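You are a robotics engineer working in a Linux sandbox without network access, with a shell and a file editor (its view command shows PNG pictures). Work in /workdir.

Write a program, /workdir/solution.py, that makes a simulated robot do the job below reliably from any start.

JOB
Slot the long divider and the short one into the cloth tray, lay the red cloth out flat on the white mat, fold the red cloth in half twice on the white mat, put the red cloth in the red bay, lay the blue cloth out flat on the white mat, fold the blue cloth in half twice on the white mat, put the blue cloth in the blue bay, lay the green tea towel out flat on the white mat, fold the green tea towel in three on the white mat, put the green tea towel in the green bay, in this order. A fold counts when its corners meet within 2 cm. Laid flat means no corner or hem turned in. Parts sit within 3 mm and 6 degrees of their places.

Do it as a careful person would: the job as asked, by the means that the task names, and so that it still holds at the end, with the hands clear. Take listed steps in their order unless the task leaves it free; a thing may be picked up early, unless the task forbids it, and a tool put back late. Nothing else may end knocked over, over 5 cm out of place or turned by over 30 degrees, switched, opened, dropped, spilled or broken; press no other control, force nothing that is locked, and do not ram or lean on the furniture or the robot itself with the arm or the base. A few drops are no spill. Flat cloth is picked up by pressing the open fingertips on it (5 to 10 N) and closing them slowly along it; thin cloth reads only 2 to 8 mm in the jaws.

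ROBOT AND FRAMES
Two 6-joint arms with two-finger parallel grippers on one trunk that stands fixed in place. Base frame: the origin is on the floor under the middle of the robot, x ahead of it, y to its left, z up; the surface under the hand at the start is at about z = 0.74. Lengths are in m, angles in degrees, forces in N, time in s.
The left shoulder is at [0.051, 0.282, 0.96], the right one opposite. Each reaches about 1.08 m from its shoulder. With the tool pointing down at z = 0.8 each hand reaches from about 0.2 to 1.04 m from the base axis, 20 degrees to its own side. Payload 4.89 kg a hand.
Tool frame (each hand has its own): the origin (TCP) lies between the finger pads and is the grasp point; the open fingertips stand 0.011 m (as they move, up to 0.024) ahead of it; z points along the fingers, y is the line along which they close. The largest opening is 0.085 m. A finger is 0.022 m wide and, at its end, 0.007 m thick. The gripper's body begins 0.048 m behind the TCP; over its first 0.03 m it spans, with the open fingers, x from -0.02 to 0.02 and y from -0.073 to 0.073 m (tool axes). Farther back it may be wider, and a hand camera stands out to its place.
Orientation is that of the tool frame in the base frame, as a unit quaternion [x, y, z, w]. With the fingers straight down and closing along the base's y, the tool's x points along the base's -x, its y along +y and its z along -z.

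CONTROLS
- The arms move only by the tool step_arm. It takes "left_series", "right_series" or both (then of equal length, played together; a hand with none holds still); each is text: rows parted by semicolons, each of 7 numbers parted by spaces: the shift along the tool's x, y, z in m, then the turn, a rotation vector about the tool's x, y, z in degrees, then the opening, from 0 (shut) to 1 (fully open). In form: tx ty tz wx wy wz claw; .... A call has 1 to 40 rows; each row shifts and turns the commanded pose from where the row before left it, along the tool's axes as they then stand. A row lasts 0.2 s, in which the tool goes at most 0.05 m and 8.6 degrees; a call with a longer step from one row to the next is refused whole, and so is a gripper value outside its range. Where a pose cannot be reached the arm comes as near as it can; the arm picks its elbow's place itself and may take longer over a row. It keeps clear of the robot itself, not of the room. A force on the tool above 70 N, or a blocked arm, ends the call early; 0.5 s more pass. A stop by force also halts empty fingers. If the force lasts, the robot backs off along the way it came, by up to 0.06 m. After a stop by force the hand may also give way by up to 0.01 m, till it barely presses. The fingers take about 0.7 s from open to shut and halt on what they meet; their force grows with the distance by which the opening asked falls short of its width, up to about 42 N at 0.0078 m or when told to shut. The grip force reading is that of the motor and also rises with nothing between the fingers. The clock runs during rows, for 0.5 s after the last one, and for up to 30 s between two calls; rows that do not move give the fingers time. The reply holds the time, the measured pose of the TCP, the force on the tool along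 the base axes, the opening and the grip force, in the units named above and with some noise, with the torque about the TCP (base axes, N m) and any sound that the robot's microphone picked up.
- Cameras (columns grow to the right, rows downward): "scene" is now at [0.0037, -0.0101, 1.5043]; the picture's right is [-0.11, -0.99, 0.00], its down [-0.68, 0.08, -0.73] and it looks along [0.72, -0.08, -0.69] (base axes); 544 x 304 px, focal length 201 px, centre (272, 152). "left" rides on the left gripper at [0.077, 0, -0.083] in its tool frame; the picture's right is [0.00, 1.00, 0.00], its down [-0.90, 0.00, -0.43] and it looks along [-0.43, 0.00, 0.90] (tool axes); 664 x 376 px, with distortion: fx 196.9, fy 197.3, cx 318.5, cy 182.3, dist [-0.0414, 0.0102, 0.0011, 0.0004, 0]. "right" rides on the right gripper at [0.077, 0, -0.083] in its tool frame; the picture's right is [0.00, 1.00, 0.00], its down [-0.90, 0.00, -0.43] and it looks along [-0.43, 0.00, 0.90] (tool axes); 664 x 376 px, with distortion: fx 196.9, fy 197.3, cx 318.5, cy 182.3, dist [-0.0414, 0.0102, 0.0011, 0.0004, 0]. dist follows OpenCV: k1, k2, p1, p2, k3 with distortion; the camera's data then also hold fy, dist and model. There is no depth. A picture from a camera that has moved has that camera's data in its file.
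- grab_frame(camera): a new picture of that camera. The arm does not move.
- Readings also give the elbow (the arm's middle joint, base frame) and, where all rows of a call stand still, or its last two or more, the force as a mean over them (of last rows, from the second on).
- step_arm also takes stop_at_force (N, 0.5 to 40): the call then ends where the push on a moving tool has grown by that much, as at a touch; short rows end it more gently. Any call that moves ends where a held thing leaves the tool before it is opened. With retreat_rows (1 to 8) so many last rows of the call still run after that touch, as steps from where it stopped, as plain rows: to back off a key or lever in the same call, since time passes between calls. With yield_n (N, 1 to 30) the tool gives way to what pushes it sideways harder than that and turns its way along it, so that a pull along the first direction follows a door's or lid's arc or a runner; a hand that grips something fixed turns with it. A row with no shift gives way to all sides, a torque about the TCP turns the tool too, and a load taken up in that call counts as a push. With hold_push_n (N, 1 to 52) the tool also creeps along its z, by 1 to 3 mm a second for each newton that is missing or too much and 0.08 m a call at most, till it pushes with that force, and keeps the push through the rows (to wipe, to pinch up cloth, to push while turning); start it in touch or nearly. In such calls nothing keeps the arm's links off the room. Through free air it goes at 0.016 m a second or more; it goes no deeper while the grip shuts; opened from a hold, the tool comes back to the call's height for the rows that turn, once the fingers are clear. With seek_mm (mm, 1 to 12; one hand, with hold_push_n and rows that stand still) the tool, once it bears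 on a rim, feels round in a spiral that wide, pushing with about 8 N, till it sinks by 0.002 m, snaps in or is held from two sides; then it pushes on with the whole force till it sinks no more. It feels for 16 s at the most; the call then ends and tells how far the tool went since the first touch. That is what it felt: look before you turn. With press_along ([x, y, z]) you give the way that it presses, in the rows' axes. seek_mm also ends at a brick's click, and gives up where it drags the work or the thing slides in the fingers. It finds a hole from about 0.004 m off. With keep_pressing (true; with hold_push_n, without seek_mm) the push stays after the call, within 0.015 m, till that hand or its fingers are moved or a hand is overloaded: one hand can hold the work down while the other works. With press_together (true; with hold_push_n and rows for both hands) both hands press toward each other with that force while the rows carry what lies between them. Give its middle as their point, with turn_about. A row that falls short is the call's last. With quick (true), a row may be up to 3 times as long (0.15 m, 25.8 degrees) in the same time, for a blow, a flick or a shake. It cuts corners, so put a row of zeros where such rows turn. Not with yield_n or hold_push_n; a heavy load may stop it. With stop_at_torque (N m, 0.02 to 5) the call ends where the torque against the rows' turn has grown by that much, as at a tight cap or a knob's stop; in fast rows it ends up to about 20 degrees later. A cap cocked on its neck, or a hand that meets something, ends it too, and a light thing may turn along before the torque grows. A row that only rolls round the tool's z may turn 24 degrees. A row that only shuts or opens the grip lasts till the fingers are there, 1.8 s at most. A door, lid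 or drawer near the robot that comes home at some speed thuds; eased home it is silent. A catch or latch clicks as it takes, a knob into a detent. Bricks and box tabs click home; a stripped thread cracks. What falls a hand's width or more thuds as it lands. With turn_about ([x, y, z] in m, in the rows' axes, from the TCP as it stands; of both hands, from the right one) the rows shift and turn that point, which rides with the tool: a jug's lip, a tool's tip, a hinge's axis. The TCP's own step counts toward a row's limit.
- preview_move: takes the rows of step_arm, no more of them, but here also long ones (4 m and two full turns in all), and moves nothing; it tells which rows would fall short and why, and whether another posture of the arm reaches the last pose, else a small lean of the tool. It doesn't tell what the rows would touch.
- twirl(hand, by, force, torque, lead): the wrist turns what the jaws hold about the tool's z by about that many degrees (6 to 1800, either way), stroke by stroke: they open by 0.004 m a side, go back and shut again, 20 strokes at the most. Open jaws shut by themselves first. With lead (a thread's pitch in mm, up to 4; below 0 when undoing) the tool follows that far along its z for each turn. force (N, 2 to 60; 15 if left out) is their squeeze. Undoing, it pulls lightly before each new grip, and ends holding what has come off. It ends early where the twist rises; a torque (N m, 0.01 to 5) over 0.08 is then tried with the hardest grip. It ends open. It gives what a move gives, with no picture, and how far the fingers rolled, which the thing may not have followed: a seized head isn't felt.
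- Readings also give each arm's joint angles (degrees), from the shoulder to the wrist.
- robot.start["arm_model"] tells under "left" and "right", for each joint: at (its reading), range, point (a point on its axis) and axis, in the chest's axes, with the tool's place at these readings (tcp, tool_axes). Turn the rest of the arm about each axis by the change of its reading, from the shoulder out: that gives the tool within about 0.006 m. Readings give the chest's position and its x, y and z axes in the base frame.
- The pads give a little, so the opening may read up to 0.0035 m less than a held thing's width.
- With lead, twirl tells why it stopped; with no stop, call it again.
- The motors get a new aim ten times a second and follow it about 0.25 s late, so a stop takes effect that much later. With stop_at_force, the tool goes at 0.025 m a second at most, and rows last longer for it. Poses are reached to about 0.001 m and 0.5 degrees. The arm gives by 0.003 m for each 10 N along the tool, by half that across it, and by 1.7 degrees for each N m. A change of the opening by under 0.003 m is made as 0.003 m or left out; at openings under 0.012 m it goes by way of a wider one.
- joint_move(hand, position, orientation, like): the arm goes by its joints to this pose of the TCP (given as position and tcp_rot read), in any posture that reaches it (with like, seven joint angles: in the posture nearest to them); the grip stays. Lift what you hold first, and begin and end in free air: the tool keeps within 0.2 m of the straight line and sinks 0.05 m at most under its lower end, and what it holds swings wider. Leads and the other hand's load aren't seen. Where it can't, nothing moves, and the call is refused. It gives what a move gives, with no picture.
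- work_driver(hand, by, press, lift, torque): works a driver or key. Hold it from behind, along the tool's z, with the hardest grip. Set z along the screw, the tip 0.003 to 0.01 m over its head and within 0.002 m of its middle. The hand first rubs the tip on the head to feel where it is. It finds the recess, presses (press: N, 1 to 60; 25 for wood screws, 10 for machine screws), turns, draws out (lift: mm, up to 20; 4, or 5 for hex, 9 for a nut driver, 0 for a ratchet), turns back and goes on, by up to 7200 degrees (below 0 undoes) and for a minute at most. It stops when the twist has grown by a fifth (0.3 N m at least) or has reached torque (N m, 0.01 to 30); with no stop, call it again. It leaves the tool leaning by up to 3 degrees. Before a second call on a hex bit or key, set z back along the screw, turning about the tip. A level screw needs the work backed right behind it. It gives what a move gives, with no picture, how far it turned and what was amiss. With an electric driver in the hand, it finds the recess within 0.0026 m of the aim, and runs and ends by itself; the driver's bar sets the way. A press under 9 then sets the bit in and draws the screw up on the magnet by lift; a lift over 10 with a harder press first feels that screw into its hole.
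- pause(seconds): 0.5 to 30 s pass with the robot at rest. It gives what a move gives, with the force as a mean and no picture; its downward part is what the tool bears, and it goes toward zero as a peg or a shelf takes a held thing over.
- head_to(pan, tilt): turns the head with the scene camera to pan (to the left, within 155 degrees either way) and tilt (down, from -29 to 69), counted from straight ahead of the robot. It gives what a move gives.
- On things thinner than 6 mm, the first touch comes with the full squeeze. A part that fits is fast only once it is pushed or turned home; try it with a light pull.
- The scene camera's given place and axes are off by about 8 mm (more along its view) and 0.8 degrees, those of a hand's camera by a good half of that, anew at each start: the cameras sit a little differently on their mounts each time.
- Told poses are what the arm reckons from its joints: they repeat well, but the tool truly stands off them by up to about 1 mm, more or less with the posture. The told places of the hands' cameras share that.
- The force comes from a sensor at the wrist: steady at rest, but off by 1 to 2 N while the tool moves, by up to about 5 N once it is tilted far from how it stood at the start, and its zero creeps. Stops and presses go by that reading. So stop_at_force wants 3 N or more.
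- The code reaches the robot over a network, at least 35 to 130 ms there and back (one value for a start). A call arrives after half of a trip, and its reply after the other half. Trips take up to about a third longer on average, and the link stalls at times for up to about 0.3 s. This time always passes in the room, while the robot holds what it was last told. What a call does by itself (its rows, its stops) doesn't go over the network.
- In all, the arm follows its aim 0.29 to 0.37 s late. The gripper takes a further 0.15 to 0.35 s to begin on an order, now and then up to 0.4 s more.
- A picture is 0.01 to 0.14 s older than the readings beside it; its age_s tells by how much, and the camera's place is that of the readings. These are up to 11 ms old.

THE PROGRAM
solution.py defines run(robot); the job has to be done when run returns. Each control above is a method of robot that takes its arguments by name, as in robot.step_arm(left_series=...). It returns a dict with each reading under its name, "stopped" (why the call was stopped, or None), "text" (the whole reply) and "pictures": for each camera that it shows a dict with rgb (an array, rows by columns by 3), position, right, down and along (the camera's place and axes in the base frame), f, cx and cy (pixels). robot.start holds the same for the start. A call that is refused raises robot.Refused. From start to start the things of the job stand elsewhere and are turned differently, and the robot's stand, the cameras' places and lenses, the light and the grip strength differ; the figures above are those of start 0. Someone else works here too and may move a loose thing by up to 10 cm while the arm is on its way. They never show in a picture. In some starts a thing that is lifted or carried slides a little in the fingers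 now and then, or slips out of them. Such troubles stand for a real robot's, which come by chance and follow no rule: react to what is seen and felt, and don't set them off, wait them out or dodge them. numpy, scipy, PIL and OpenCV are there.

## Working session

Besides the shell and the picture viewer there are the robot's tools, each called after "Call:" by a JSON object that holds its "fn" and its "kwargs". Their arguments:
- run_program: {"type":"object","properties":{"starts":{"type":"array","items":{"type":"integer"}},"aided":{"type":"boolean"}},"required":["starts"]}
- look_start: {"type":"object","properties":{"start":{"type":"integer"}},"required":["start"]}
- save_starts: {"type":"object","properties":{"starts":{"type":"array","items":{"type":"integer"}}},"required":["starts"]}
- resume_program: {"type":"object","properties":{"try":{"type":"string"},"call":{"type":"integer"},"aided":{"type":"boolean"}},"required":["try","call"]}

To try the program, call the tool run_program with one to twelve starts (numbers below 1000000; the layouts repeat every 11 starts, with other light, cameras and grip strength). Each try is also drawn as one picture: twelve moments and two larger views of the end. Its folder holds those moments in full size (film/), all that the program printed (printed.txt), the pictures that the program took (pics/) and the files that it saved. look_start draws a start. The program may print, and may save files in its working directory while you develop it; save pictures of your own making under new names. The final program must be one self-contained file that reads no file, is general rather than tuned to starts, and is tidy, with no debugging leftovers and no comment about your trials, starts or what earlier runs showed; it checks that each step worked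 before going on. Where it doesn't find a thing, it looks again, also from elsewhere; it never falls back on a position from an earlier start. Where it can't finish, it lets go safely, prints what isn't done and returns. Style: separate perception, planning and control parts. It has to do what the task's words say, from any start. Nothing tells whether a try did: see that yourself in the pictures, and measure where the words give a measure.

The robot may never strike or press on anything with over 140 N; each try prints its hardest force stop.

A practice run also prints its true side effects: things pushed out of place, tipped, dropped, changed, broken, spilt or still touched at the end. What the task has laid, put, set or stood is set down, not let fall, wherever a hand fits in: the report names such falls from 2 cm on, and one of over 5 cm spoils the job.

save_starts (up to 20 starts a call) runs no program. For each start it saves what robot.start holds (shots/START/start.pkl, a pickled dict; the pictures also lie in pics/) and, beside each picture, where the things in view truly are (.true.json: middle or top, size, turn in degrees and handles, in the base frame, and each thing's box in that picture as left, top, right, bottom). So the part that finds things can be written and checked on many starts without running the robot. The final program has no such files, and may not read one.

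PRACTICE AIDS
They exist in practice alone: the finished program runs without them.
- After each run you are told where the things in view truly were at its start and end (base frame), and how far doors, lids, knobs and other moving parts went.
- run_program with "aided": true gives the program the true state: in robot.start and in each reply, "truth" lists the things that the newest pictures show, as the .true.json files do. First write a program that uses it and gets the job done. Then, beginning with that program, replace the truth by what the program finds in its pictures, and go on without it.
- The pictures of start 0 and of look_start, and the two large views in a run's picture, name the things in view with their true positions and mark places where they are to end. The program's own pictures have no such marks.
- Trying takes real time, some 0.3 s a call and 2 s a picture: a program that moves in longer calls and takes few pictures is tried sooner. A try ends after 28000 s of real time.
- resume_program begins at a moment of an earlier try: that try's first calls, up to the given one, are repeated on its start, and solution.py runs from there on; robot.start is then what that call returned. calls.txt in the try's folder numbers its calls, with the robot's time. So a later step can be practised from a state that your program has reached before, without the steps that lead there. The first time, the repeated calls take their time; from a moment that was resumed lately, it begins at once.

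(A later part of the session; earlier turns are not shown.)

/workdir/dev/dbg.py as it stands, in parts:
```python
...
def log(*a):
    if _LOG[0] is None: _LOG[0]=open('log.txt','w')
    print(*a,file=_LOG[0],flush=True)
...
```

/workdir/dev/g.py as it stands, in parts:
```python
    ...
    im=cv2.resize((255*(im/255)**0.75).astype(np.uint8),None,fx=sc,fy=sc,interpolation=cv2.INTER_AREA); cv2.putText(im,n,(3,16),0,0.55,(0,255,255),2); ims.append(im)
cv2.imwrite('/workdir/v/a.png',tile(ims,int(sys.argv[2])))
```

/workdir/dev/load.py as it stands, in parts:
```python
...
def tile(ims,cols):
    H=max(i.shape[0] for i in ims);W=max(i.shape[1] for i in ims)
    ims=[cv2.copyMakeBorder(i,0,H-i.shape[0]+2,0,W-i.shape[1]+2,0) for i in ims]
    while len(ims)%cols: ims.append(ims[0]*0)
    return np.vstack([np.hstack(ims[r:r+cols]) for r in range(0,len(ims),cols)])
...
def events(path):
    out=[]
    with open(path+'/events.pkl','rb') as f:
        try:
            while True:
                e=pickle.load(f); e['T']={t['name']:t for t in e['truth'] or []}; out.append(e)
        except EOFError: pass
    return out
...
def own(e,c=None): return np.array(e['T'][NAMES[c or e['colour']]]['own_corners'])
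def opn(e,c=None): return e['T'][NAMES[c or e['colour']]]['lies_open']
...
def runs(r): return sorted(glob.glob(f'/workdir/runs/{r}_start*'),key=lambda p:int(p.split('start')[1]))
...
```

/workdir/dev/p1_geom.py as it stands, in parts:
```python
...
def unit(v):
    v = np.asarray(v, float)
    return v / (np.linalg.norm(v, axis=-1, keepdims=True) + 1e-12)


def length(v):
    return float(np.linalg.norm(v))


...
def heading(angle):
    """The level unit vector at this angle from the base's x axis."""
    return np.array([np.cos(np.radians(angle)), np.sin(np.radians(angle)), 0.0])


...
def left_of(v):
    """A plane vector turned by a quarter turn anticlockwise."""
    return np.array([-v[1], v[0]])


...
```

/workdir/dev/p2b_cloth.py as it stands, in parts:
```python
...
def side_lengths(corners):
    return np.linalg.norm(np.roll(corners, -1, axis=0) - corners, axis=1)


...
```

```bash
cd /workdir; for d in runs/038_*; do echo "== $d"; grep -a -E "^\[.*(stopped|blocked|fell short|short of|thud|sound)" $d/log.txt | grep -a -v -i "touch\|grown" | sed -E 's/ F=[^]]*\]//g; s/ o=[0-9.]*//g' | cut -c1-240 | head -8; done
```

```text
== runs/038_start110
[89] step_arm  3s t=181.4 r:[ 0.774 -0.425  0.792] stopped in row 14 (right hand): the force on the tool changed by as much as was asked; the commanded pose now lies on the row's line, as far along as the tool got 
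[142] step_arm  3s t=288.3 r:[ 0.682 -0.451  0.792] stopped in row 14 (right hand): the force on the tool changed by as much as was asked; the commanded pose now lies on the row's line, as far along as the tool got 
[175] step_arm  4s t=363.5 l:[ 0.757 -0.021  1.016] r:[ 0.714 -0.193  1.015] stopped in row 6 (right hand): the force on the tool changed by as much as was asked; the commanded pose now lies on the row's line, as far along as the tool got 
[210] step_arm  3s t=449.4 l:[0.768 0.025 1.017] r:[ 0.711 -0.187  1.016] stopped in row 3 (right hand): the force on the tool changed by as much as was asked; the commanded pose now lies on the row's line, as far along as the tool got 
[348] step_arm  5s t=797.6 l:[ 0.712 -0.02   1.016] r:[ 0.768 -0.189  1.015] stopped in row 5 (right hand): the force on the tool changed by as much as was asked; the commanded pose now lies on the row's line, as far along as the tool got 
[358] step_arm  4s t=824.2 l:[0.743 0.021 1.016] r:[ 0.716 -0.194  1.016] stopped in row 4 (right hand): the force on the tool changed by as much as was asked; the commanded pose now lies on the row's line, as far along as the tool got 
[467] step_arm  5s t=1099.7 l:[0.718 0.013 1.115] r:[ 0.764 -0.134  1.115] stopped in row 4 (right hand): the force on the tool changed by as much as was asked; the commanded pose now lies on the row's line, as far along as the tool got 
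[485] step_arm  7s t=1146.8 l:[0.644 0.033 1.002] r:[ 0.881 -0.121  1.003] stopped in row 6 (left hand): the force on the tool changed by as much as was asked; the commanded pose now lies on the row's line, as far along as the tool got 
== runs/038_start111
[77] step_arm  3s t=151.0 r:[ 0.775 -0.477  0.793] stopped in row 14 (right hand): the force on the tool changed by as much as was asked; the commanded pose now lies on the row's line, as far along as the tool got 
[130] step_arm  4s t=260.2 r:[ 0.705 -0.501  0.791] stopped in row 14 (right hand): the force on the tool changed by as much as was asked; the commanded pose now lies on the row's line, as far along as the tool got 
== runs/038_start112
[73] step_arm  3s t=150.9 r:[ 0.774 -0.575  0.792] stopped in row 14 (right hand): the force on the tool changed by as much as was asked; the commanded pose now lies on the row's line, as far along as the tool got 
[126] step_arm  3s t=262.4 r:[ 0.681 -0.55   0.796] stopped in row 11 (right hand): the force on the tool changed by as much as was asked; the commanded pose now lies on the row's line, as far along as the tool got 
[143] step_arm  4s t=299.1 r:[ 0.684 -0.55   0.796] stopped in row 14 (right hand): the force on the tool changed by as much as was asked; the commanded pose now lies on the row's line, as far along as the tool got 
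[166] step_arm  4s t=354.9 l:[ 0.708 -0.073  1.016] r:[ 0.773 -0.281  1.016] stopped in row 3 (right hand): the force on the tool changed by as much as was asked; the commanded pose now lies on the row's line, as far along as the tool got 
[177] step_arm  3s t=385.9 l:[ 0.772 -0.026  1.016] r:[ 0.739 -0.236  1.016] stopped in row 3 (left hand): the force on the tool changed by as much as was asked; the commanded pose now lies on the row's line, as far along as the tool got 
[257] step_arm  3s t=591.8 l:[ 0.683 -0.173  1.017] r:[ 0.835 -0.232  1.016] stopped in row 4 (right hand): the force on the tool changed by as much as was asked; the commanded pose now lies on the row's line, as far along as the tool got 
[267] step_arm  3s t=625.5 l:[ 0.744 -0.06   1.016] r:[ 0.736 -0.245  1.016] stopped in row 4 (left hand): the force on the tool changed by as much as was asked; the commanded pose now lies on the row's line, as far along as the tool got 
[292] step_arm  4s t=691.8 l:[ 0.655 -0.246  0.867] r:[ 0.833 -0.252  0.867] stopped in row 5 (left hand): the held thing left the tool; the commanded pose is now the measured one 
== runs/038_start113
[78] step_arm  3s t=153.1 r:[ 0.774 -0.424  0.793] stopped in row 14 (right hand): the force on the tool changed by as much as was asked; the commanded pose now lies on the row's line, as far along as the tool got 
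[131] step_arm  4s t=256.8 r:[ 0.683 -0.45   0.793] stopped in row 14 (right hand): the force on the tool changed by as much as was asked; the commanded pose now lies on the row's line, as far along as the tool got 
[154] step_arm  5s t=312.8 l:[ 0.812 -0.063  1.016] r:[ 0.712 -0.228  1.014] stopped in row 5 (left hand): the force on the tool changed by as much as was asked; the commanded pose now lies on the row's line, as far along as the tool got 
[164] step_arm  4s t=340.1 l:[0.741 0.026 1.016] r:[ 0.775 -0.187  1.016] stopped in row 5 (left hand): the force on the tool changed by as much as was asked; the commanded pose now lies on the row's line, as far along as the tool got 
[174] step_arm  3s t=369.3 l:[0.692 0.03  1.   ] r:[ 0.684 -0.184  1.001] stopped in row 4 (right hand): the force on the tool changed by as much as was asked; the commanded pose now lies on the row's line, as far along as the tool got 
[184] step_arm  2s t=397.4 l:[0.727 0.007 1.015] r:[ 0.753 -0.188  1.015] stopped in row 3 (left hand): the force on the tool changed by as much as was asked; the commanded pose now lies on the row's line, as far along as the tool got 
[201] step_arm  4s t=445.5 l:[ 0.6   -0.081  1.001] r:[ 0.821 -0.065  1.002] stopped in row 4 (right hand): the force on the tool changed by as much as was asked; the commanded pose now lies on the row's line, as far along as the tool got 
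[291] step_arm  3s t=677.7 l:[0.734 0.009 1.014] r:[ 0.761 -0.122  1.014] stopped in row 4 (left hand): the force on the tool changed by as much as was asked; the commanded pose now lies on the row's line, as far along as the tool got GAP 0
== runs/038_start114
[78] step_arm  3s t=147.4 r:[ 0.774 -0.364  0.793] stopped in row 14 (right hand): the force on the tool changed by as much as was asked; the commanded pose now lies on the row's line, as far along as the tool got 
[104] step_arm  2s t=195.0 l:[1.031 0.125 0.79 ] stopped in row 7 (left hand): the held thing left the tool; the commanded pose is now the measured one 
[131] step_arm  4s t=250.1 r:[ 0.692 -0.4    0.792] stopped in row 14 (right hand): the force on the tool changed by as much as was asked; the commanded pose now lies on the row's line, as far along as the tool got 
[165] step_arm  3s t=333.8 l:[ 0.628 -0.006  1.015] r:[ 0.757 -0.085  1.016] stopped in row 4 (left hand): the force on the tool changed by as much as was asked; the commanded pose now lies on the row's line, as far along as the tool got GA
[175] step_arm  5s t=361.6 l:[ 0.672 -0.008  1.018] r:[ 0.849 -0.013  1.015] stopped in row 7 (right hand): the force on the tool changed by as much as was asked; the commanded pose now lies on the row's line, as far along as the tool got G
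[289] step_arm  5s t=646.4 l:[0.816 0.065 1.016] r:[ 0.692 -0.102  1.016] stopped in row 6 (left hand): the force on the tool changed by as much as was asked; the commanded pose now lies on the row's line, as far along as the tool got 
[309] step_arm  5s t=699.3 l:[0.703 0.101 1.016] r:[ 0.79  -0.093  1.015] stopped in row 4 (right hand): the force on the tool changed by as much as was asked; the commanded pose now lies on the row's line, as far along as the tool got 
[341] step_arm  3s t=770.9 l:[ 0.786 -0.06   1.016] r:[ 0.569 -0.076  1.016] stopped in row 3 (left hand): the force on the tool changed by as much as was asked; the commanded pose now lies on the row's line, as far along as the tool got GA
== runs/038_start115
[78] step_arm  3s t=148.0 r:[ 0.774 -0.426  0.791] stopped in row 14 (right hand): the force on the tool changed by as much as was asked; the commanded pose now lies on the row's line, as far along as the tool got 
[131] step_arm  4s t=249.9 r:[ 0.684 -0.451  0.792] stopped in row 14 (right hand): the force on the tool changed by as much as was asked; the commanded pose now lies on the row's line, as far along as the tool got 
[154] step_arm  3s t=302.4 l:[ 0.694 -0.014  1.014] r:[ 0.781 -0.173  1.014] stopped in row 4 (right hand): the force on the tool changed by as much as was asked; the commanded pose now lies on the row's line, as far along as the tool got G
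[164] step_arm  2s t=328.5 l:[0.787 0.04  1.015] r:[ 0.735 -0.173  1.015] stopped in row 2 (left hand): the force on the tool changed by as much as was asked; the commanded pose now lies on the row's line, as far along as the tool got 
[280] step_arm  3s t=593.0 l:[ 0.68  -0.027  1.014] r:[ 0.795 -0.155  1.016] stopped in row 4 (right hand): the force on the tool changed by as much as was asked; the commanded pose now lies on the row's line, as far along as the tool got 
[389] step_arm  3s t=851.7 l:[ 0.794 -0.019  1.116] r:[ 0.684 -0.148  1.114] stopped in row 3 (left hand): the force on the tool changed by as much as was asked; the commanded pose now lies on the row's line, as far along as the tool got 
[399] step_arm  3s t=881.9 l:[0.752 0.032 1.015] r:[ 0.725 -0.249  1.014] stopped in row 4 (left hand): the force on the tool changed by as much as was asked; the commanded pose now lies on the row's line, as far along as the tool got 
[499] step_arm  8s t=1118.5 l:[ 0.667 -0.029  0.847] r:[ 0.803 -0.192  0.846] stopped in row 4 (right hand): the held thing left the tool; the commanded pose is now the measured one 
== runs/038_start117
[78] step_arm  3s t=152.6 r:[ 0.775 -0.402  0.79 ] stopped in row 14 (right hand): the force on the tool changed by as much as was asked; the commanded pose now lies on the row's line, as far along as the tool got 
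[131] step_arm  4s t=261.6 r:[ 0.704 -0.45   0.793] stopped in row 14 (right hand): the force on the tool changed by as much as was asked; the commanded pose now lies on the row's line, as far along as the tool got 
[260] step_arm  3s t=577.3 l:[ 0.703 -0.014  1.014] r:[ 0.77  -0.205  1.013] stopped in row 3 (right hand): the force on the tool changed by as much as was asked; the commanded pose now lies on the row's line, as far along as the tool got 
[270] step_arm  2s t=603.9 l:[0.738 0.027 1.014] r:[ 0.742 -0.192  1.015] stopped in row 2 (right hand): the force on the tool changed by as much as was asked; the commanded pose now lies on the row's line, as far along as the tool got 
[368] step_arm  4s t=862.1 l:[ 0.761 -0.047  1.114] r:[ 0.729 -0.211  1.115] stopped in row 4 (right hand): the force on the tool changed by as much as was asked; the commanded pose now lies on the row's line, as far along as the tool got 
[378] step_arm  5s t=890.9 l:[0.805 0.106 1.115] r:[ 0.822 -0.156  1.115] stopped in row 8 (right hand): the force on the tool changed by as much as was asked; the commanded pose now lies on the row's line, as far along as the tool got 
[388] step_arm  4s t=926.0 l:[ 0.817 -0.007  1.114] r:[ 0.825 -0.169  1.113] stopped in row 4 (right hand): the force on the tool changed by as much as was asked; the commanded pose now lies on the row's line, as far along as the tool got 
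[398] step_arm  4s t=954.4 l:[0.813 0.061 1.115] r:[ 0.67  -0.026  1.115] stopped in row 4 (right hand): the force on the tool changed by as much as was asked; the commanded pose now lies on the row's line, as far along as the tool got 
== runs/038_start118
[81] step_arm  3s t=152.2 r:[ 0.775 -0.355  0.791] stopped in row 13 (right hand): the force on the tool changed by as much as was asked; the commanded pose now lies on the row's line, as far along as the tool got 
[181] step_arm  1s t=318.0 r:[ 0.683 -0.402  0.814] stopped in row 4 (right hand): the force on the tool changed by as much as was asked; the commanded pose now lies on the row's line, as far along as the tool got 
[198] step_arm  2s t=350.1 r:[ 0.683 -0.4    0.817] stopped in row 4 (right hand): the force on the tool changed by as much as was asked; the commanded pose now lies on the row's line, as far along as the tool got 
[206] step_arm  1s t=366.5 r:[ 0.716 -0.178  0.893] stopped in row 6 (right hand): the held thing left the tool; the commanded pose is now the measured one 
[260] step_arm  3s t=475.9 r:[ 0.684 -0.4    0.793] stopped in row 13 (right hand): the force on the tool changed by as much as was asked; the commanded pose now lies on the row's line, as far along as the tool got 
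[283] step_arm  6s t=532.7 l:[0.734 0.039 1.015] r:[ 0.728 -0.168  1.015] stopped in row 8 (right hand): the force on the tool changed by as much as was asked; the commanded pose now lies on the row's line, as far along as the tool got 
[293] step_arm  3s t=560.8 l:[0.756 0.043 1.013] r:[ 0.813 -0.098  1.014] stopped in row 4 (right hand): the force on the tool changed by as much as was asked; the commanded pose now lies on the row's line, as far along as the tool got 
[302] step_arm  4s t=590.1 l:[0.76  0.03  0.846] r:[ 0.847 -0.047  0.843] stopped in row 3 (left hand): the held thing left the tool; the commanded pose is now the measured one GAP 0.034 (12, 11)
== runs/038_start119
[73] step_arm  3s t=145.2 r:[ 0.773 -0.775  0.794] stopped in row 13 (right hand): the force on the tool changed by as much as was asked; the commanded pose now lies on the row's line, as far along as the tool got 
[117] step_arm  4s t=237.3 r:[ 0.668 -0.751  0.79 ] stopped in row 14 (right hand): the force on the tool changed by as much as was asked; the commanded pose now lies on the row's line, as far along as the tool got 
[188] step_arm  3s t=425.2 l:[ 0.624 -0.205  1.016] r:[ 0.796 -0.314  1.015] stopped in row 5 (left hand): the force on the tool changed by as much as was asked; the commanded pose now lies on the row's line, as far along as the tool got 
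[233] step_arm  3s t=544.0 l:[ 0.638 -0.252  1.016] r:[ 0.852 -0.274  1.014] stopped in row 4 (right hand): the force on the tool changed by as much as was asked; the commanded pose now lies on the row's line, as far along as the tool got 
[365] step_arm  3s t=888.3 l:[ 0.719 -0.28   1.016] r:[ 0.759 -0.43   1.014] stopped in row 4 (left hand): the force on the tool changed by as much as was asked; the commanded pose now lies on the row's line, as far along as the tool got 
[405] step_arm  6s t=1003.7 l:[ 0.768 -0.203  1.014] r:[ 0.682 -0.361  1.014] stopped in row 7 (left hand): the force on the tool changed by as much as was asked; the commanded pose now lies on the row's line, as far along as the tool got 
[415] step_arm  4s t=1030.8 l:[ 0.628 -0.279  1.017] r:[ 0.746 -0.345  1.016] stopped in row 3 (right hand): the force on the tool changed by as much as was asked; the commanded pose now lies on the row's line, as far along as the tool got 
[425] step_arm  5s t=1062.2 l:[ 0.737 -0.32   1.016] r:[ 0.739 -0.429  1.014] stopped in row 3 (left hand): the force on the tool changed by as much as was asked; the commanded pose now lies on the row's line, as far along as the tool got 
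== runs/038_start120
[57] step_arm  1s t=112.1 r:[ 0.747 -0.098  0.927] stopped in row 1 (right hand): the force on the tool changed by as much as was asked (hand on the other arm); the commanded pose now lies on the row's line, as far along as the tool got GAP
[83] step_arm  3s t=164.3 r:[ 0.774 -0.415  0.792] stopped in row 14 (right hand): the force on the tool changed by as much as was asked; the commanded pose now lies on the row's line, as far along as the tool got 
[136] step_arm  4s t=271.4 r:[ 0.683 -0.45   0.793] stopped in row 13 (right hand): the force on the tool changed by as much as was asked; the commanded pose now lies on the row's line, as far along as the tool got 
[159] step_arm  5s t=326.9 l:[0.686 0.005 1.016] r:[ 0.771 -0.202  1.014] stopped in row 4 (right hand): the force on the tool changed by as much as was asked; the commanded pose now lies on the row's line, as far along as the tool got 
[169] step_arm  3s t=353.7 l:[0.689 0.057 1.016] r:[ 0.708 -0.164  1.016] stopped in row 3 (left hand): the force on the tool changed by as much as was asked; the commanded pose now lies on the row's line, as far along as the tool got 
[249] step_arm  10s t=559.5 l:[ 0.69  -0.066  1.016] r:[ 0.788 -0.221  1.014] stopped in row 12 (right hand): the force on the tool changed by as much as was asked; the commanded pose now lies on the row's line, as far along as the tool got
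[289] step_arm  4s t=669.5 l:[0.779 0.019 1.015] r:[ 0.684 -0.153  1.015] stopped in row 5 (left hand): the force on the tool changed by as much as was asked; the commanded pose now lies on the row's line, as far along as the tool got 
[299] step_arm  3s t=695.5 l:[ 0.631 -0.01   1.013] r:[ 0.787 -0.074  1.016] stopped in row 4 (left hand): the force on the tool changed by as much as was asked; the commanded pose now lies on the row's line, as far along as the tool got GA
== runs/038_start123
[78] step_arm  3s t=146.7 r:[ 0.773 -0.573  0.791] stopped in row 14 (right hand): the force on the tool changed by as much as was asked; the commanded pose now lies on the row's line, as far along as the tool got 
[131] step_arm  4s t=250.8 r:[ 0.686 -0.549  0.792] stopped in row 14 (right hand): the force on the tool changed by as much as was asked; the commanded pose now lies on the row's line, as far along as the tool got 
[164] step_arm  3s t=330.4 l:[ 0.727 -0.063  1.015] r:[ 0.784 -0.174  1.014] stopped in row 3 (right hand): the force on the tool changed by as much as was asked; the commanded pose now lies on the row's line, as far along as the tool got G
[191] step_arm  3s t=396.5 l:[ 0.801 -0.052  1.018] r:[ 0.776 -0.263  1.016] stopped in row 3 (left hand): the force on the tool changed by as much as was asked; the commanded pose now lies on the row's line, as far along as the tool got 
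[252] step_arm  4s t=528.1 l:[ 0.759 -0.103  1.014] r:[ 0.567 -0.099  1.017] stopped in row 3 (left hand): the force on the tool changed by as much as was asked; the commanded pose now lies on the row's line, as far along as the tool got GA
[262] step_arm  6s t=555.3 l:[ 0.758 -0.05   1.015] r:[ 0.736 -0.268  1.015] stopped in row 2 (left hand): the force on the tool changed by as much as was asked; the commanded pose now lies on the row's line, as far along as the tool got 
[272] step_arm  2s t=581.9 l:[ 0.701 -0.04   1.015] r:[ 0.698 -0.261  1.016] stopped in row 2 (right hand): the force on the tool changed by as much as was asked; the commanded pose now lies on the row's line, as far along as the tool got 
[292] step_arm  2s t=635.0 l:[ 0.629 -0.076  1.014] r:[ 0.801 -0.175  1.015] stopped in row 3 (left hand): the force on the tool changed by as much as was asked; the commanded pose now lies on the row's line, as far along as the tool got GA
== runs/038_start130
[77] step_arm  3s t=148.8 r:[ 0.774 -0.774  0.792] stopped in row 14 (right hand): the force on the tool changed by as much as was asked; the commanded pose now lies on the row's line, as far along as the tool got 
[134] step_arm  4s t=262.8 r:[ 0.703 -0.75   0.791] stopped in row 14 (right hand): the force on the tool changed by as much as was asked; the commanded pose now lies on the row's line, as far along as the tool got 
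[157] step_arm  3s t=321.5 l:[ 0.759 -0.298  1.016] r:[ 0.718 -0.481  1.014] stopped in row 4 (left hand): the force on the tool changed by as much as was asked; the commanded pose now lies on the row's line, as far along as the tool got 
[167] step_arm  3s t=348.4 l:[ 0.705 -0.238  1.016] r:[ 0.772 -0.452  1.016] stopped in row 3 (right hand): the force on the tool changed by as much as was asked; the commanded pose now lies on the row's line, as far along as the tool got 
[192] step_arm  2s t=402.6 l:[ 0.636 -0.268  1.016] r:[ 0.845 -0.276  1.014] stopped in row 3 (left hand): the force on the tool changed by as much as was asked; the commanded pose now lies on the row's line, as far along as the tool got GA
[202] step_arm  2s t=430.3 l:[ 0.639 -0.266  1.016] r:[ 0.849 -0.281  1.014] stopped in row 3 (left hand): the force on the tool changed by as much as was asked; the commanded pose now lies on the row's line, as far along as the tool got 
[227] step_arm  3s t=491.6 l:[ 0.635 -0.272  1.017] r:[ 0.845 -0.273  1.015] stopped in row 4 (left hand): the force on the tool changed by as much as was asked; the commanded pose now lies on the row's line, as far along as the tool got GA
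[352] step_arm  3s t=796.4 l:[ 0.757 -0.202  1.015] r:[ 0.701 -0.361  1.015] stopped in row 4 (right hand): the force on the tool changed by as much as was asked; the commanded pose now lies on the row's line, as far along as the tool got 
```

```bash
cd /workdir; cat > dev/odd.sh <<'EOF'
#!/bin/bash
cd /workdir; for d in runs/$1_*; do grep -a -E "^\[" $d/log.txt | grep -a -E "other arm|something|blocked|too high|70|thud|short|sound|heard" | grep -a -E "stopped|short|sound|heard|thud" | grep -a -v "as much as was asked;\|held thing left" | sed -E 's/ F=[^]]*\]//g; s/ o=[0-9.]*//g; s/; the commanded.*//; s/step_arm +[0-9]+s t=[0-9.]+//' | cut -c1-190 | head -${2:-3} | sed "s/^/${d##*start} /"; done
EOF
chmod +x dev/odd.sh; dev/odd.sh 038 3; python3 - <<'EOF'
exec(open('/workdir/dev/load.py').read())
for r in runs('038'):
    last=None; out=[]
    for e in events(r):
        t=e['T'].get('cloth tray')
        if t:
            c=np.array(t['centre'][:2])
            if last is not None and length(c-last)>0.003: out.append((e['n'],e['ev'],e.get('colour'),np.round((c-last)*1000).astype(int).tolist()))
            last=c
    print(r[-3:],out)
EOF
```

```text
110 [185]  l:[ 0.594 -0.19   0.783] r:[ 0.825 -0.134  0.786] left hand out of reach, approached as far as the arm can: row 1 (row 1: the arm would meet the other arm; short by 0.015 m and 0.0 de
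110 [386]  l:[ 0.589 -0.169  0.787] r:[ 0.84  -0.164  0.785] left hand out of reach, approached as far as the arm can: row 1 (row 1: the arm would meet the other arm; short by 0.011 m and 0.0 de
110 [539]  l:[ 0.591 -0.213  0.767] r:[ 0.844 -0.202  0.77 ] left hand out of reach, approached as far as the arm can: row 1 (row 1: the arm would meet the other arm; short by 0.021 m and 0.0 de
113 [321]  l:[ 0.564 -0.164  0.823] r:[ 0.814 -0.148  0.824] left hand out of reach, approached as far as the arm can: row 2 (row 2: the arm would meet the other arm; short by 0.004 m and 0.0 de
113 [337]  l:[ 0.592 -0.163  0.787] r:[ 0.841 -0.155  0.794] left hand out of reach, approached as far as the arm can: row 1 (row 1: the arm would meet the other arm; short by 0.01 m and 0.0 deg
113 [513]  l:[ 0.568 -0.201  0.814] r:[ 0.827 -0.208  0.824] left hand out of reach, approached as far as the arm can: row 2 (row 2: the arm would meet the other arm; short by 0.01 m and 0.0 deg
114 [481]  r:[ 0.677 -0.467  0.891] the right forearm leant on something, up to 26 N | stopped in row 7 (right hand): the arm was blocked
114 [501]  r:[ 0.678 -0.468  0.891] the right forearm leant on something, up to 46 N | stopped in row 7 (right hand): the arm was blocked (forearm on something outside)
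114 [521]  r:[ 0.677 -0.467  0.892] the right forearm leant on something, up to 24 N | stopped in row 7 (right hand): the arm was blocked (forearm on something outside)
117 [380]  l:[0.909 0.052 0.775] r:[ 0.903 -0.211  0.795] left hand out of reach, approached as far as the arm can: row 9 (row 9: joint 3 at its end (1 is at the shoulder); short by 0.021 m and 
118 [673]  l:[ 0.568 -0.159  0.822] r:[ 0.822 -0.157  0.823] left hand out of reach, approached as far as the arm can: row 2 (row 2: the arm would meet the other arm; short by 0.004 m and 0.0 de
119 [176]  l:[ 0.766 -0.294  0.769] r:[ 0.696 -0.472  0.768] left hand out of reach, approached as far as the arm can: row 6 (row 6: joint 3 at its end (1 is at the shoulder); short by 0.006 m a
119 [243]  l:[ 0.657 -0.243  0.769] r:[ 0.89  -0.242  0.767] left hand out of reach, approached as far as the arm can: row 1 (row 1: the arm would meet the other arm; short by 0.021 m and 0.0 de
119 [417]  l:[ 0.835 -0.257  0.771] r:[ 0.86  -0.388  0.768] left hand out of reach, approached as far as the arm can: row 6 (row 6: joint 3 at its end (1 is at the shoulder); short by 0.004 m a
120 [57]  r:[ 0.747 -0.098  0.927] stopped in row 1 (right hand): the force on the tool changed by as much as was asked (hand on the other arm)
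120 [178]  l:[ 0.591 -0.177  0.775] r:[ 0.828 -0.165  0.774] left hand out of reach, approached as far as the arm can: row 2 (row 2: the arm would meet the other arm; short by 0.021 m and 0.0 de
123 [200]  l:[ 0.59  -0.243  0.783] r:[ 0.843 -0.232  0.789] left hand out of reach, approached as far as the arm can: row 1 (row 1: the arm would meet the other arm; short by 0.015 m and 0.0 de
123 [294]  l:[ 0.855 -0.053  0.797] r:[ 0.854 -0.248  0.827] left hand out of reach, approached as far as the arm can: row 10 (row 10: joint 3 at its end (1 is at the shoulder); short by 0.031 m
123 [301]  l:[ 0.876 -0.07   0.768] r:[ 0.668 -0.085  0.773] stopped in row 16 (left hand): the force on the tool passed its limit at 70 N (the readings are from after the stop)
130 [194]  l:[ 0.849 -0.219  0.769] r:[ 0.857 -0.425  0.765] left hand out of reach, approached as far as the arm can: row 7 (row 7: joint 3 at its end (1 is at the shoulder); short by 0.004 m a
130 [236]  l:[ 0.661 -0.252  0.768] r:[ 0.89  -0.246  0.767] left hand out of reach, approached as far as the arm can: row 1 (row 1: the arm would meet the other arm; short by 0.021 m and 0.0 de
130 [251]  l:[ 0.613 -0.243  0.787] r:[ 0.861 -0.249  0.795] left hand out of reach, approached as far as the arm can: row 1 (row 1: the arm would meet the other arm; short by 0.01 m and 0.0 deg
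110 [(753, 'view', 'green', [-3, -21])]
111 []
112 []
113 []
114 []
115 [(412, 'view', 'green', [-2, -12])]
117 [(483, 'view', 'green', [-1, -10])]
118 []
119 []
120 [(450, 'view', 'green', [-1, -11])]
123 []
130 []
```

```bash
cd /workdir; for s in 110 112 113 115 118 120 123; do echo "== $s"; grep -a -E "VIEW|RES|PLAN fold|FLAT" runs/038_start$s/log.txt | grep -a -v green | awk '/PLAN fold/{print "  flat " p; next} /VIEW/{p=$0; sub(/.*VIEW /,"",p); sub(/at \[[^]]*\]/,"",p); sub(/top.*/,"",p); next} /RES/{if($2!=k){sub(/RES /,"");sub(/max2 /,"");sub(/ max3 /,"/");print; k=$1}}' | cut -c1-150; done
```

```text
== 110
  flat red 0.97 0.96  box [247, 241] 88 true [235, 241, 232, 247] z [1, 2, 11, 1] 
  L2 red 250 6/6  [7 0 z3] [3 4 z1] [4 -3 z1] [6 -1 z5] box [246, 123]
  L4 red 267 11/25  [8 2 z1] [12 0 z1] [13 7 z25] [4 9 z14] box [128, 124]
  bay red 290 12/26  [5 2 z3] [9 -0 z3] [15 6 z27] [3 6 z16] box [129, 128]
  flat blue 0.94 0.95  box [244, 244] -90 true [225, 243, 242, 236] z [8, 13, 1, 1] 
  L2 blue 407 6/17  [8 3 z18] [7 5 z1] [4 -2 z8] [3 5 z7] box [247, 124]
  L4 blue 424 5/16  [5 3 z13] [10 4 z1] [5 2 z16] [7 1 z14] box [129, 123]
  bay blue 446 6/13  [5 2 z15] [5 5 z3] [8 3 z16] [10 1 z15] box [130, 127]
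  flat blue 0.25 0.25  box [128, 124] 0 true [16, 19, 4, 2] z [10, -5, 13, 11] 
  flat blue 0.25 0.25  box [128, 124] 0 true [16, 19, 4, 2] z [10, -5, 13, 11] 
== 112
  flat red 0.95 0.95  box [247, 245] 0 true [229, 241, 220, 238] z [9, 2, 18, 6] 
  L2 red 200 16/19  [8 1 z14] [2 5 z6] [2 -2 z1] [12 10 z11] box [249, 124]
  L4 red 216 16/17  [1 9 z2] [9 4 z13] [7 0 z1] [17 9 z9] box [126, 124]
  bay red 238 14/16  [1 10 z3] [13 3 z11] [8 2 z3] [14 6 z7] box [130, 127]
  flat blue 0.96 0.98  box [248, 246] 84 true [235, 237, 233, 235] z [9, 1, 14, 1] 
  L2 blue 337 9/15  [3 2 z1] [8 14 z10] [10 6 z22] [3 11 z7] box [250, 125]
  L4 blue 354 13/13  [10 7 z1] [9 5 z7] [4 4 z1] [16 8 z4] box [128, 127]
  bay blue 376 9/10  [8 9 z3] [11 5 z11] [5 6 z3] [13 10 z6] box [132, 127]
  flat blue 0.27 0.26  box [129, 127] 2 true [8, 9, 12, 8] z [-10, -3, -12, -2] 
  flat blue 0.27 0.26  box [129, 127] 2 true [8, 9, 12, 8] z [-10, -3, -12, -2] 
== 113
  flat red 0.97 0.96  box [245, 243] -87 true [227, 232, 240, 242] z [11, 1, 8, 4] 
  L2 red 225 11/15  [1 -2 z1] [12 14 z9] [5 7 z20] [2 2 z9] box [246, 122]
  L4 red 241 25/25  [12 7 z24] [26 14 z4] [11 2 z9] [3 4 z8] box [126, 125]
  bay red 263 22/24  [10 4 z24] [23 13 z6] [12 2 z13] [3 3 z13] box [131, 127]
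  flat blue 0.96 0.97  box [247, 245] 0 true [240, 241, 238, 236] z [1, 4, 9, 1] 
  L2 blue 357 7/12  [2 -2 z5] [3 8 z11] [5 1 z1] [2 5 z3] box [248, 124]
  L4 blue 374 14/14  [3 6 z11] [16 2 z7] [10 3 z1] [11 6 z12] box [129, 126]
  bay blue 396 10/11  [2 4 z11] [11 1 z9] [7 2 z3] [11 5 z13] box [130, 128]
  flat blue 0.26 0.26  box [128, 126] -2 true [14, 7, 12, 8] z [4, 3, -3, 7] 
  flat blue 0.26 0.26  box [128, 126] -2 true [14, 7, 12, 8] z [4, 3, -3, 7] 
== 115
  flat red 0.97 0.96  box [247, 240] 90 true [246, 240, 240, 242] z [1, 1, 4, 1] 
  L2 red 178 11/12  [0 -1 z1] [4 10 z3] [6 1 z6] [3 5 z2] box [248, 121]
  L4 red 210 76/78  [45 30 z24] [29 26 z35] [9 6 z6] [17 3 z1] box [127, 124]
  bay red 249 17/18  [11 6 z12] [4 10 z9] [16 10 z7] [21 8 z3] box [133, 131]
  flat blue 0.95 0.96  box [251, 244] 90 true [232, 238, 242, 239] z [3, 1, 2, 1] 
  L2 blue 332 6/8  [7 5 z6] [7 -1 z1] [6 2 z1] [10 0 z2] box [247, 125]
  L4 blue 349 6/18  [8 5 z5] [5 3 z1] [9 3 z19] [3 5 z7] box [131, 127]
  bay blue 371 8/16  [9 4 z6] [6 2 z3] [14 3 z17] [6 5 z7] box [129, 129]
  flat blue 0.26 0.25  box [126, 125] 86 true [6, 23, 14, 8] z [-4, -10, 13, 0] 
  flat blue 0.26 0.25  box [126, 125] 86 true [6, 23, 14, 8] z [-4, -10, 13, 0] 
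== 118
  flat red 0.96 0.95  box [244, 243] 2 true [236, 237, 234, 234] z [1, 1, 5, 10] 
  L2 red 418 12/16  [1 -2 z4] [6 4 z5] [3 0 z11] [2 12 z1] box [247, 123]
  L4 red 434 12/19  [8 2 z2] [11 4 z4] [7 7 z15] [19 4 z18] box [130, 128]
  bay red 456 16/23  [-0 2 z4] [1 5 z6] [-0 8 z15] [16 6 z20] box [128, 124]
  flat blue 0.96 0.97  box [247, 244] -90 true [231, 241, 241, 242] z [3, 3, 1, 9] 
  L2 blue 522 3/3  [3 3 z9] [6 3 z9] [3 2 z2] [2 3 z1] box [250, 125]
  L4 blue 538 13/19  [19 3 z5] [19 6 z6] [7 7 z19] [11 6 z22] box [131, 128]
  bay blue 560 14/17  [17 -1 z6] [16 2 z7] [3 3 z16] [8 2 z19] box [133, 131]
  flat blue 0.25 0.26  box [129, 127] 0 true [2, 18, 4, 19] z [4, 4, 15, 18] 
== 120
  flat red 0.94 0.94  box [244, 239] -86 true [229, 243, 230, 243] z [1, 2, 2, 2] 
  L2 red 190 8/13  [10 -2 z13] [16 3 z3] [8 0 z15] [11 1 z13] box [246, 122]
  L4 red 206 22/22  [2 12 z5] [6 17 z8] [8 1 z6] [16 -2 z9] box [127, 127]
  bay red 228 20/20  [1 12 z9] [0 19 z9] [4 2 z9] [8 1 z10] box [133, 125]
  flat blue 0.95 0.96  box [246, 244] 84 true [233, 236, 233, 240] z [12, 2, 9, 1] 
  L2 blue 329 20/20  [9 -3 z1] [3 12 z1] [2 3 z11] [4 16 z2] box [249, 125]
  L4 blue 345 15/19  [6 7 z1] [16 4 z16] [5 2 z11] [20 2 z1] box [127, 126]
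  bay blue 367 16/19  [2 9 z3] [17 5 z14] [3 4 z13] [10 0 z5] box [130, 129]
  flat blue 0.26 0.26  box [128, 126] 88 true [24, 14, 14, 16] z [-15, 9, 2, -1] 
== 123
  flat red 0.96 0.95  box [243, 241] -87 true [241, 234, 241, 229] z [7, 16, 1, 3] 
  L2 red 220 1/6  [5 -1 z7] [4 2 z1] [3 2 z7] [4 -1 z10] box [244, 123]
  flat red 0.97 0.95  box [242, 241] 1 true [242, 237, 243, 241] z [5, 11, 6, 5] 
  flat red 0.94 0.94  box [243, 241] -1 true [239, 232, 239, 218] z [1, 3, 10, 15] 
  L4 red 504 21/22  [18 -6 z14] [2 8 z20] [12 9 z21] [11 12 z4] box [130, 125]
  bay red 526 20/21  [17 4 z18] [4 19 z24] [22 18 z21] [8 19 z7] box [138, 131]
  flat blue 0.96 0.96  box [246, 244] -2 true [234, 245, 239, 227] z [15, 6, 2, 13] 
  L2 blue 592 32/35  [3 4 z1] [34 -3 z16] [6 11 z15] [6 7 z1] box [247, 135]
  flat blue 0.95 0.97  box [245, 245] -90 true [228, 227, 239, 227] z [1, 13, 8, 1] 
  L4 blue 724 18/20  [7 4 z8] [13 2 z1] [10 0 z9] [11 18 z13] box [127, 125]
  bay blue 746 17/19  [9 5 z8] [12 2 z3] [10 3 z8] [12 19 z12] box [131, 127]
  flat blue 0.26 0.26  box [128, 127] -90 true [10, 9, 18, 16] z [0, -5, 2, 4] 
```

```bash
cd /workdir; cat > dev/tw.py <<'EOF'
# tw.py RUN : the towel from flat to bay
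import sys
exec(open('/workdir/dev/load.py').read())
rows=[]
for r in runs(sys.argv[1]):
    E=[e for e in events(r) if e.get('colour')=='green' and e['ev'] in('view','flat','bay','plan')]
    for i,e in enumerate(E):
        if e['ev']!='flat': continue
        ns=[e['n']]; txt=[]
        for f in [e]+E[i+1:]:
            if f['ev']=='plan' and f['what'] not in('fold',): break
            if f is e or f['ev'] in('view','bay'):
                c=own(f,'green'); s=side_lengths(c); txt.append(f"{f['ev'][0]}{f['n']} {np.round(s*1000).astype(int)} z{np.round((c[:,2]-.742)*1000).astype(int)}"); ns.append(f['n'])
            if len(ns)>4 or f['ev']=='bay': break
        print(r.split('start')[1],' | '.join(txt).replace('  ',' '))
        ims=[cv2.imread(f'{r}/d{n:04d}.png') for n in ns[1:]]; ims=[cv2.resize(i[10:430,10:430],(250,250),interpolation=cv2.INTER_AREA) for i in ims]; rows+=ims+[ims[0]*0]*(4-len(ims))
cv2.imwrite('/workdir/v/a.png',tile(rows,8))
EOF
python3 dev/tw.py 038
```

```text
110 f550 [231 334 238 337] z[ 3 1 15 1] | v560 [223 105 243 107] z[18 8 6 1] | v563 [223 105 243 107] z[18 8 6 1]
110 f763 [232 335 206 339] z[ 8 7 14 7] | v775 [234 118 214 116] z[14 14 11 8] | v784 [235 116 217 115] z[14 6 2 8] | b799 [229 120 210 111] z[14 13 15 10]
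112 f449 [231 331 226 332] z[ 1 17 6 18] | v458 [227 102 230 91] z[ 1 9 13 25] | v461 [227 102 230 91] z[ 1 9 13 25]
112 f590 [222 322 230 338] z[ 1 17 1 4] | v599 [218 100 239 101] z[ 1 10 1 9] | v608 [213 99 238 101] z[-16  9  1  1] | b623 [224 83 239 105] z[ 3 8 7 17]
113 f543 [221 337 234 332] z[9 1 1 1] | v552 [226 93 233 93] z[ 1 1 8 14] | v555 [226 93 233 93] z[ 1 1 8 14]
113 f763 [220 333 233 345] z[3 1 3 1] | v772 [227 86 238 110] z[ 3 1 16 9] | v780 [228 89 238 110] z[ 3 -8 13 9] | b795 [237 94 234 68] z[ 6 3 15 3]
115 f420 [232 330 231 338] z[ 1 16 8 14] | v432 [237 91 231 94] z[ 4 9 6 26] | v435 [237 91 231 94] z[ 4 9 6 26]
115 f541 [227 339 233 339] z[ 3 16 2 11] | v550 [227 128 231 99] z[ 2 12 1 29] | v558 [226 128 234 100] z[-5 12 1 15] | b573 [213 130 229 99] z[ 3 15 4 27]
117 f501 [229 335 232 341] z[ 2 1 15 6] | v510 [228 102 235 99] z[17 12 10 9] | v518 [229 102 227 102] z[ 8 12 10 -22] | b533 [233 94 218 81] z[16 11 8 3]
118 f722 [228 337 216 304] z[ 4 1 11 1] | v731 [235 117 220 75] z[ 1 1 14 9] | v739 [232 117 224 75] z[ 1 -4 7 9] | b754 [220 119 233 76] z[12 3 14 9]
119 f1060 [214 340 230 327] z[15 15 2 15] | v1069 [212 338 228 327] z[16 15 2 15]
120 f465 [237 334 240 338] z[11 1 4 1] | v474 [240 101 241 104] z[ 6 1 8 14] | v482 [234 103 241 104] z[ 6 -13  1 14] | b497 [234 105 244 102] z[ 7 3 13 19]
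123 f827 [233 328 238 335] z[ 2 22 1 17] | v836 [235 110 233 118] z[ 1 14 9 18] | v844 [230 115 238 117] z[-13 13 10 14] | b859 [237 103 235 120] z[ 3 10 10 23]
```

View /workdir/v/a.png

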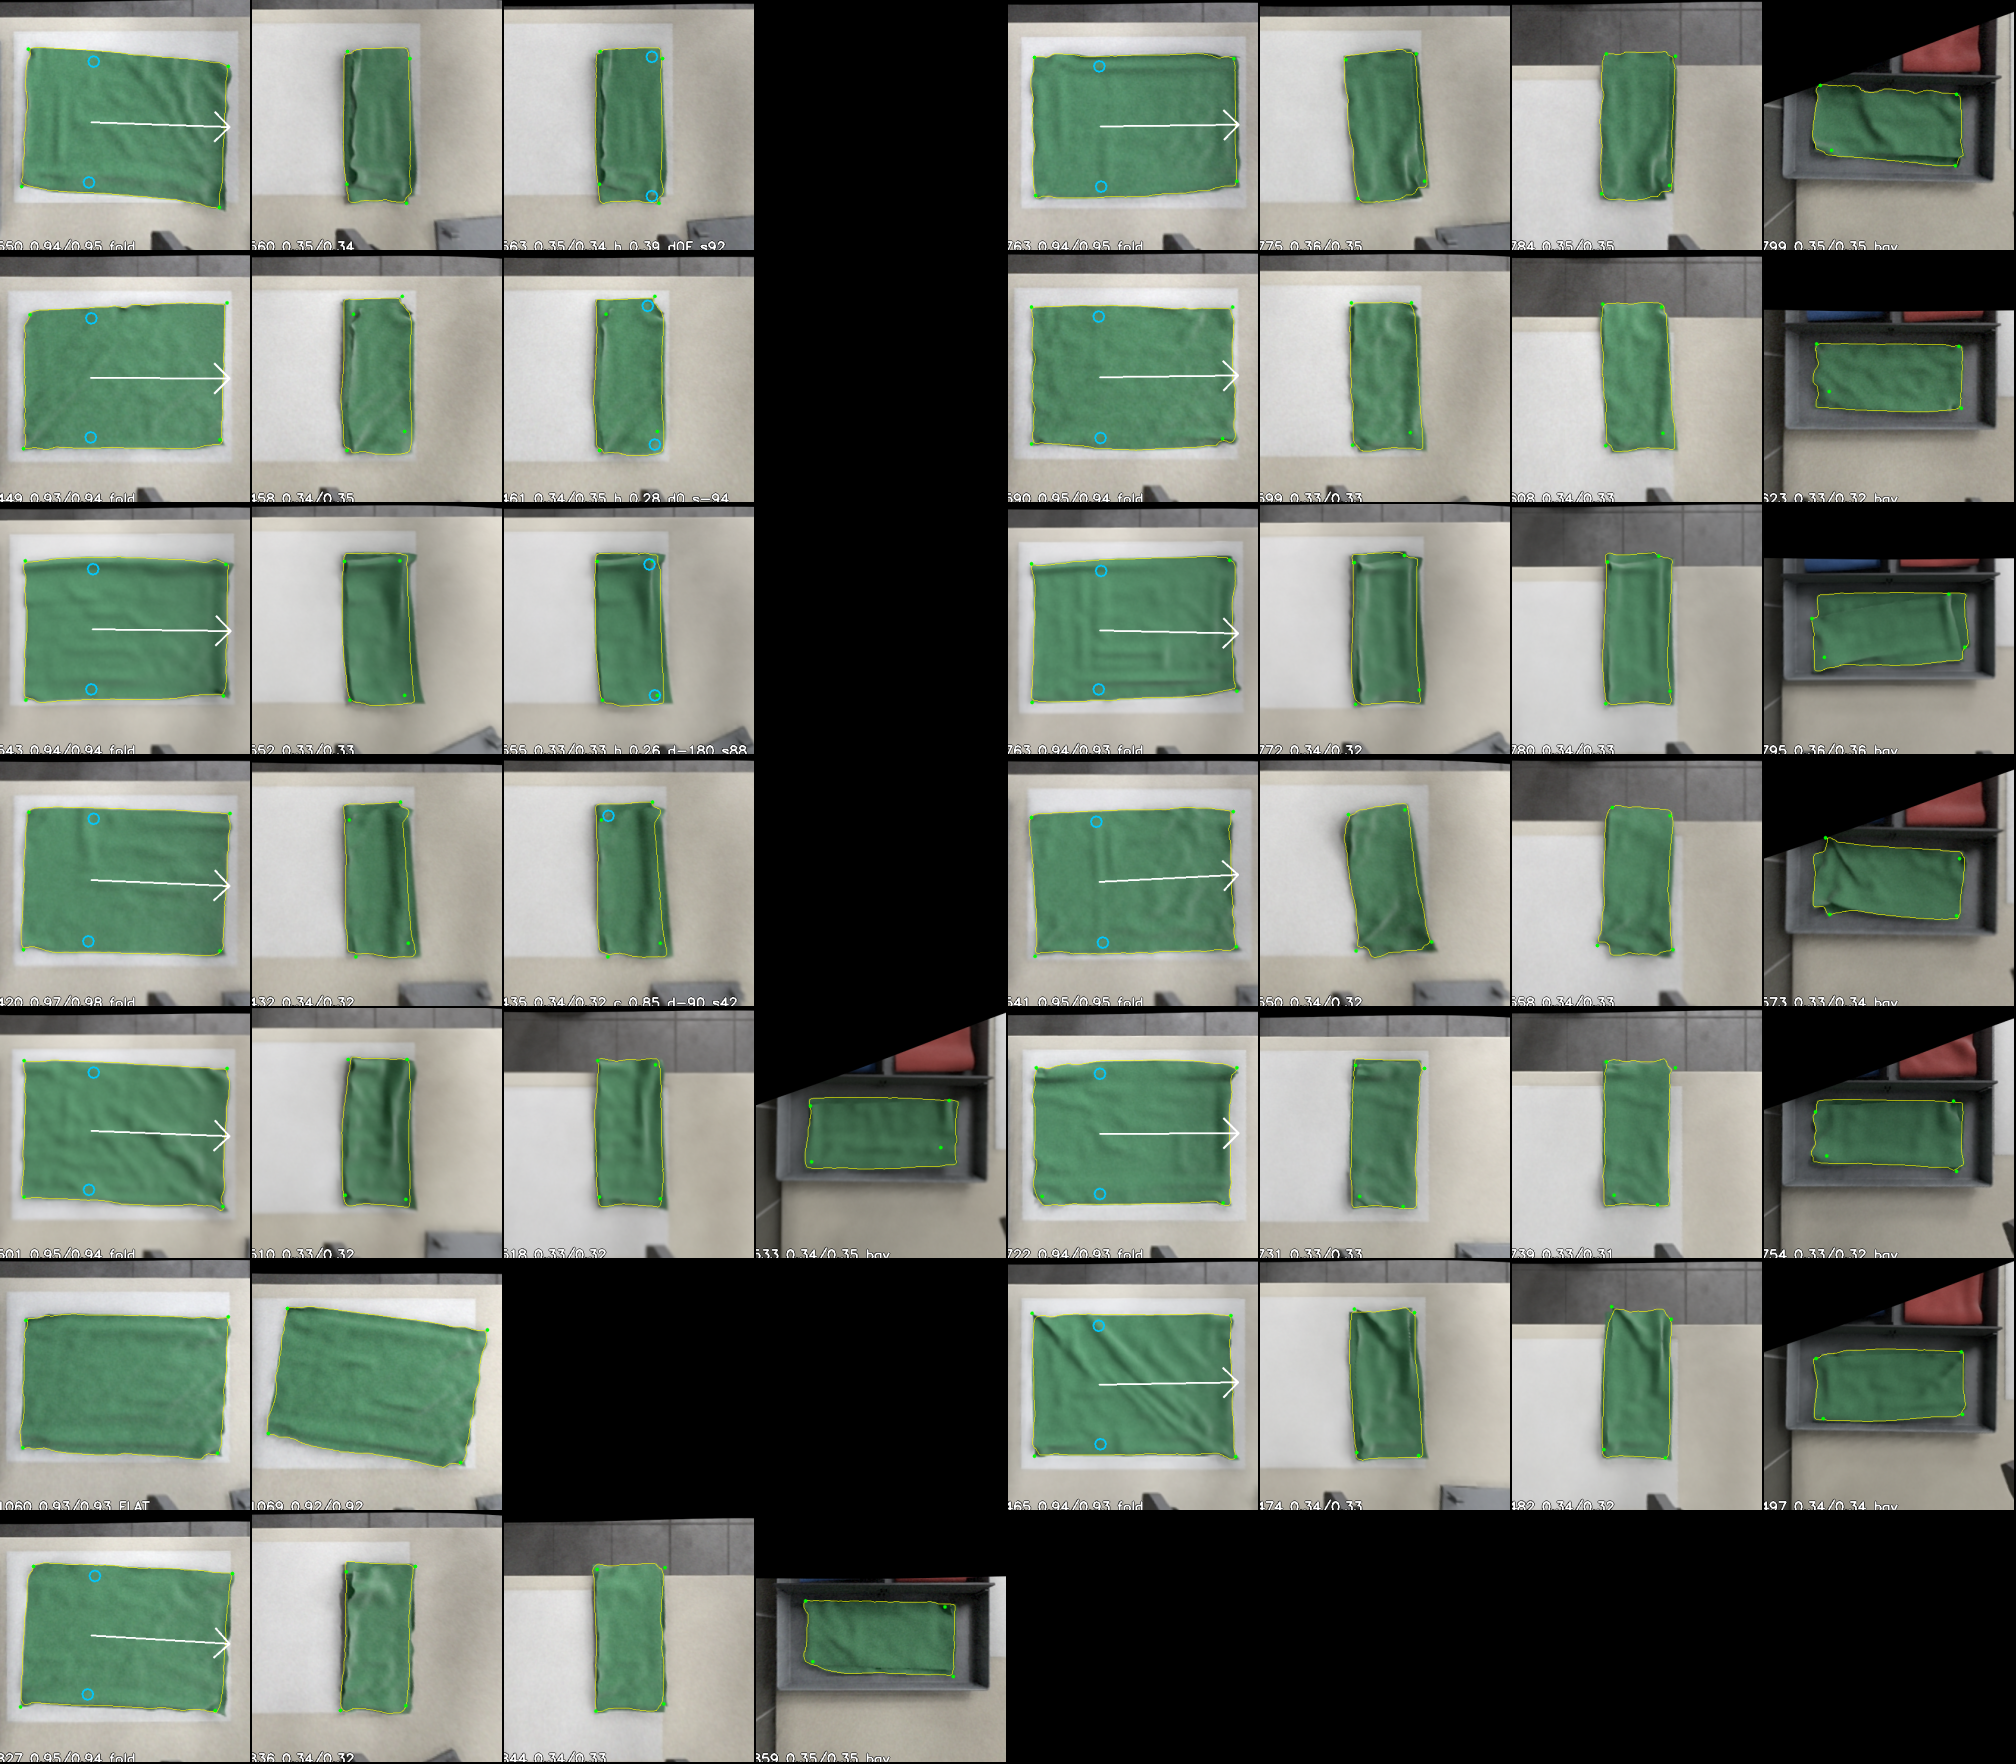

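```bash
cd /workdir; cat > /tmp/a1.py <<'EOF'
exec(open('/workdir/dev/load.py').read())
def state(e):
    c=own(e); P=e['points']; 
    o=cv2.minAreaRect((P*1000).astype(np.float32)); q=cv2.boxPoints(o)/1000
    ins=[length(q[np.argmin(np.linalg.norm(q-p[:2],axis=1))]-p[:2]) for p in c]
    face=np.sign(left_of(c[1,:2]-c[0,:2])@(c[2,:2]-c[1,:2]))
    return np.round((c[:,2]-.742)*1000).astype(int),np.round(np.array(ins)*1000).astype(int),face
for s,col in ((110,'red'),(110,'green'),(118,'green'),(120,'blue')):
    E=[e for e in events(f'runs/038_start{s}') if e.get('colour')==col]; print('==',s,col); v=None
    for e in E:
        if e['ev']=='view':
            v=e
            if opn(e)>0.84: z,i,f=state(e); print(e['n'],opn(e),'+-'[int(f<0)],' '.join(f'{a:2d}/{b:2d}' for a,b in zip(z,i)),end='   ')
            else: print(e['n'],opn(e),end=' ')
        elif e['ev']=='plan':
            c=own(v)[:,:2]
            if e['what']=='lift': print('lift',e['kind'],e['pinch'],[(int(np.argmin(np.linalg.norm(c-p,axis=1))),round(1000*np.linalg.norm(c-p,axis=1).min())) for p in e['places']],e['draw'],'F'*e['flip'],e['var'].get('rel'))
            elif e['what']=='comb': print('comb',e['press'],int(np.argmax(unit(c-c.mean(0))@heading(e['dir'])[:2])),e['dir'])
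            else: print(e['what'])
        elif e['ev']=='flat': print('FLAT'); break
EOF
python3 /tmp/a1.py
```

```text
== 110 red
150 0.27 Traceback (most recent call last):
  File "/tmp/a1.py", line 17, in <module>
    if e['what']=='lift': print('lift',e['kind'],e['pinch'],[(int(np.argmin(np.linalg.norm(c-p,axis=1))),round(1000*np.linalg.norm(c-p,axis=1).min())) for p in e['places']],e['draw'],'F'*e['flip'],e['var'].get('rel'))
                                                                                                                                                                                       ~~~^~~~~~~~~~
TypeError: can't multiply sequence by non-int of type 'numpy.bool'
```

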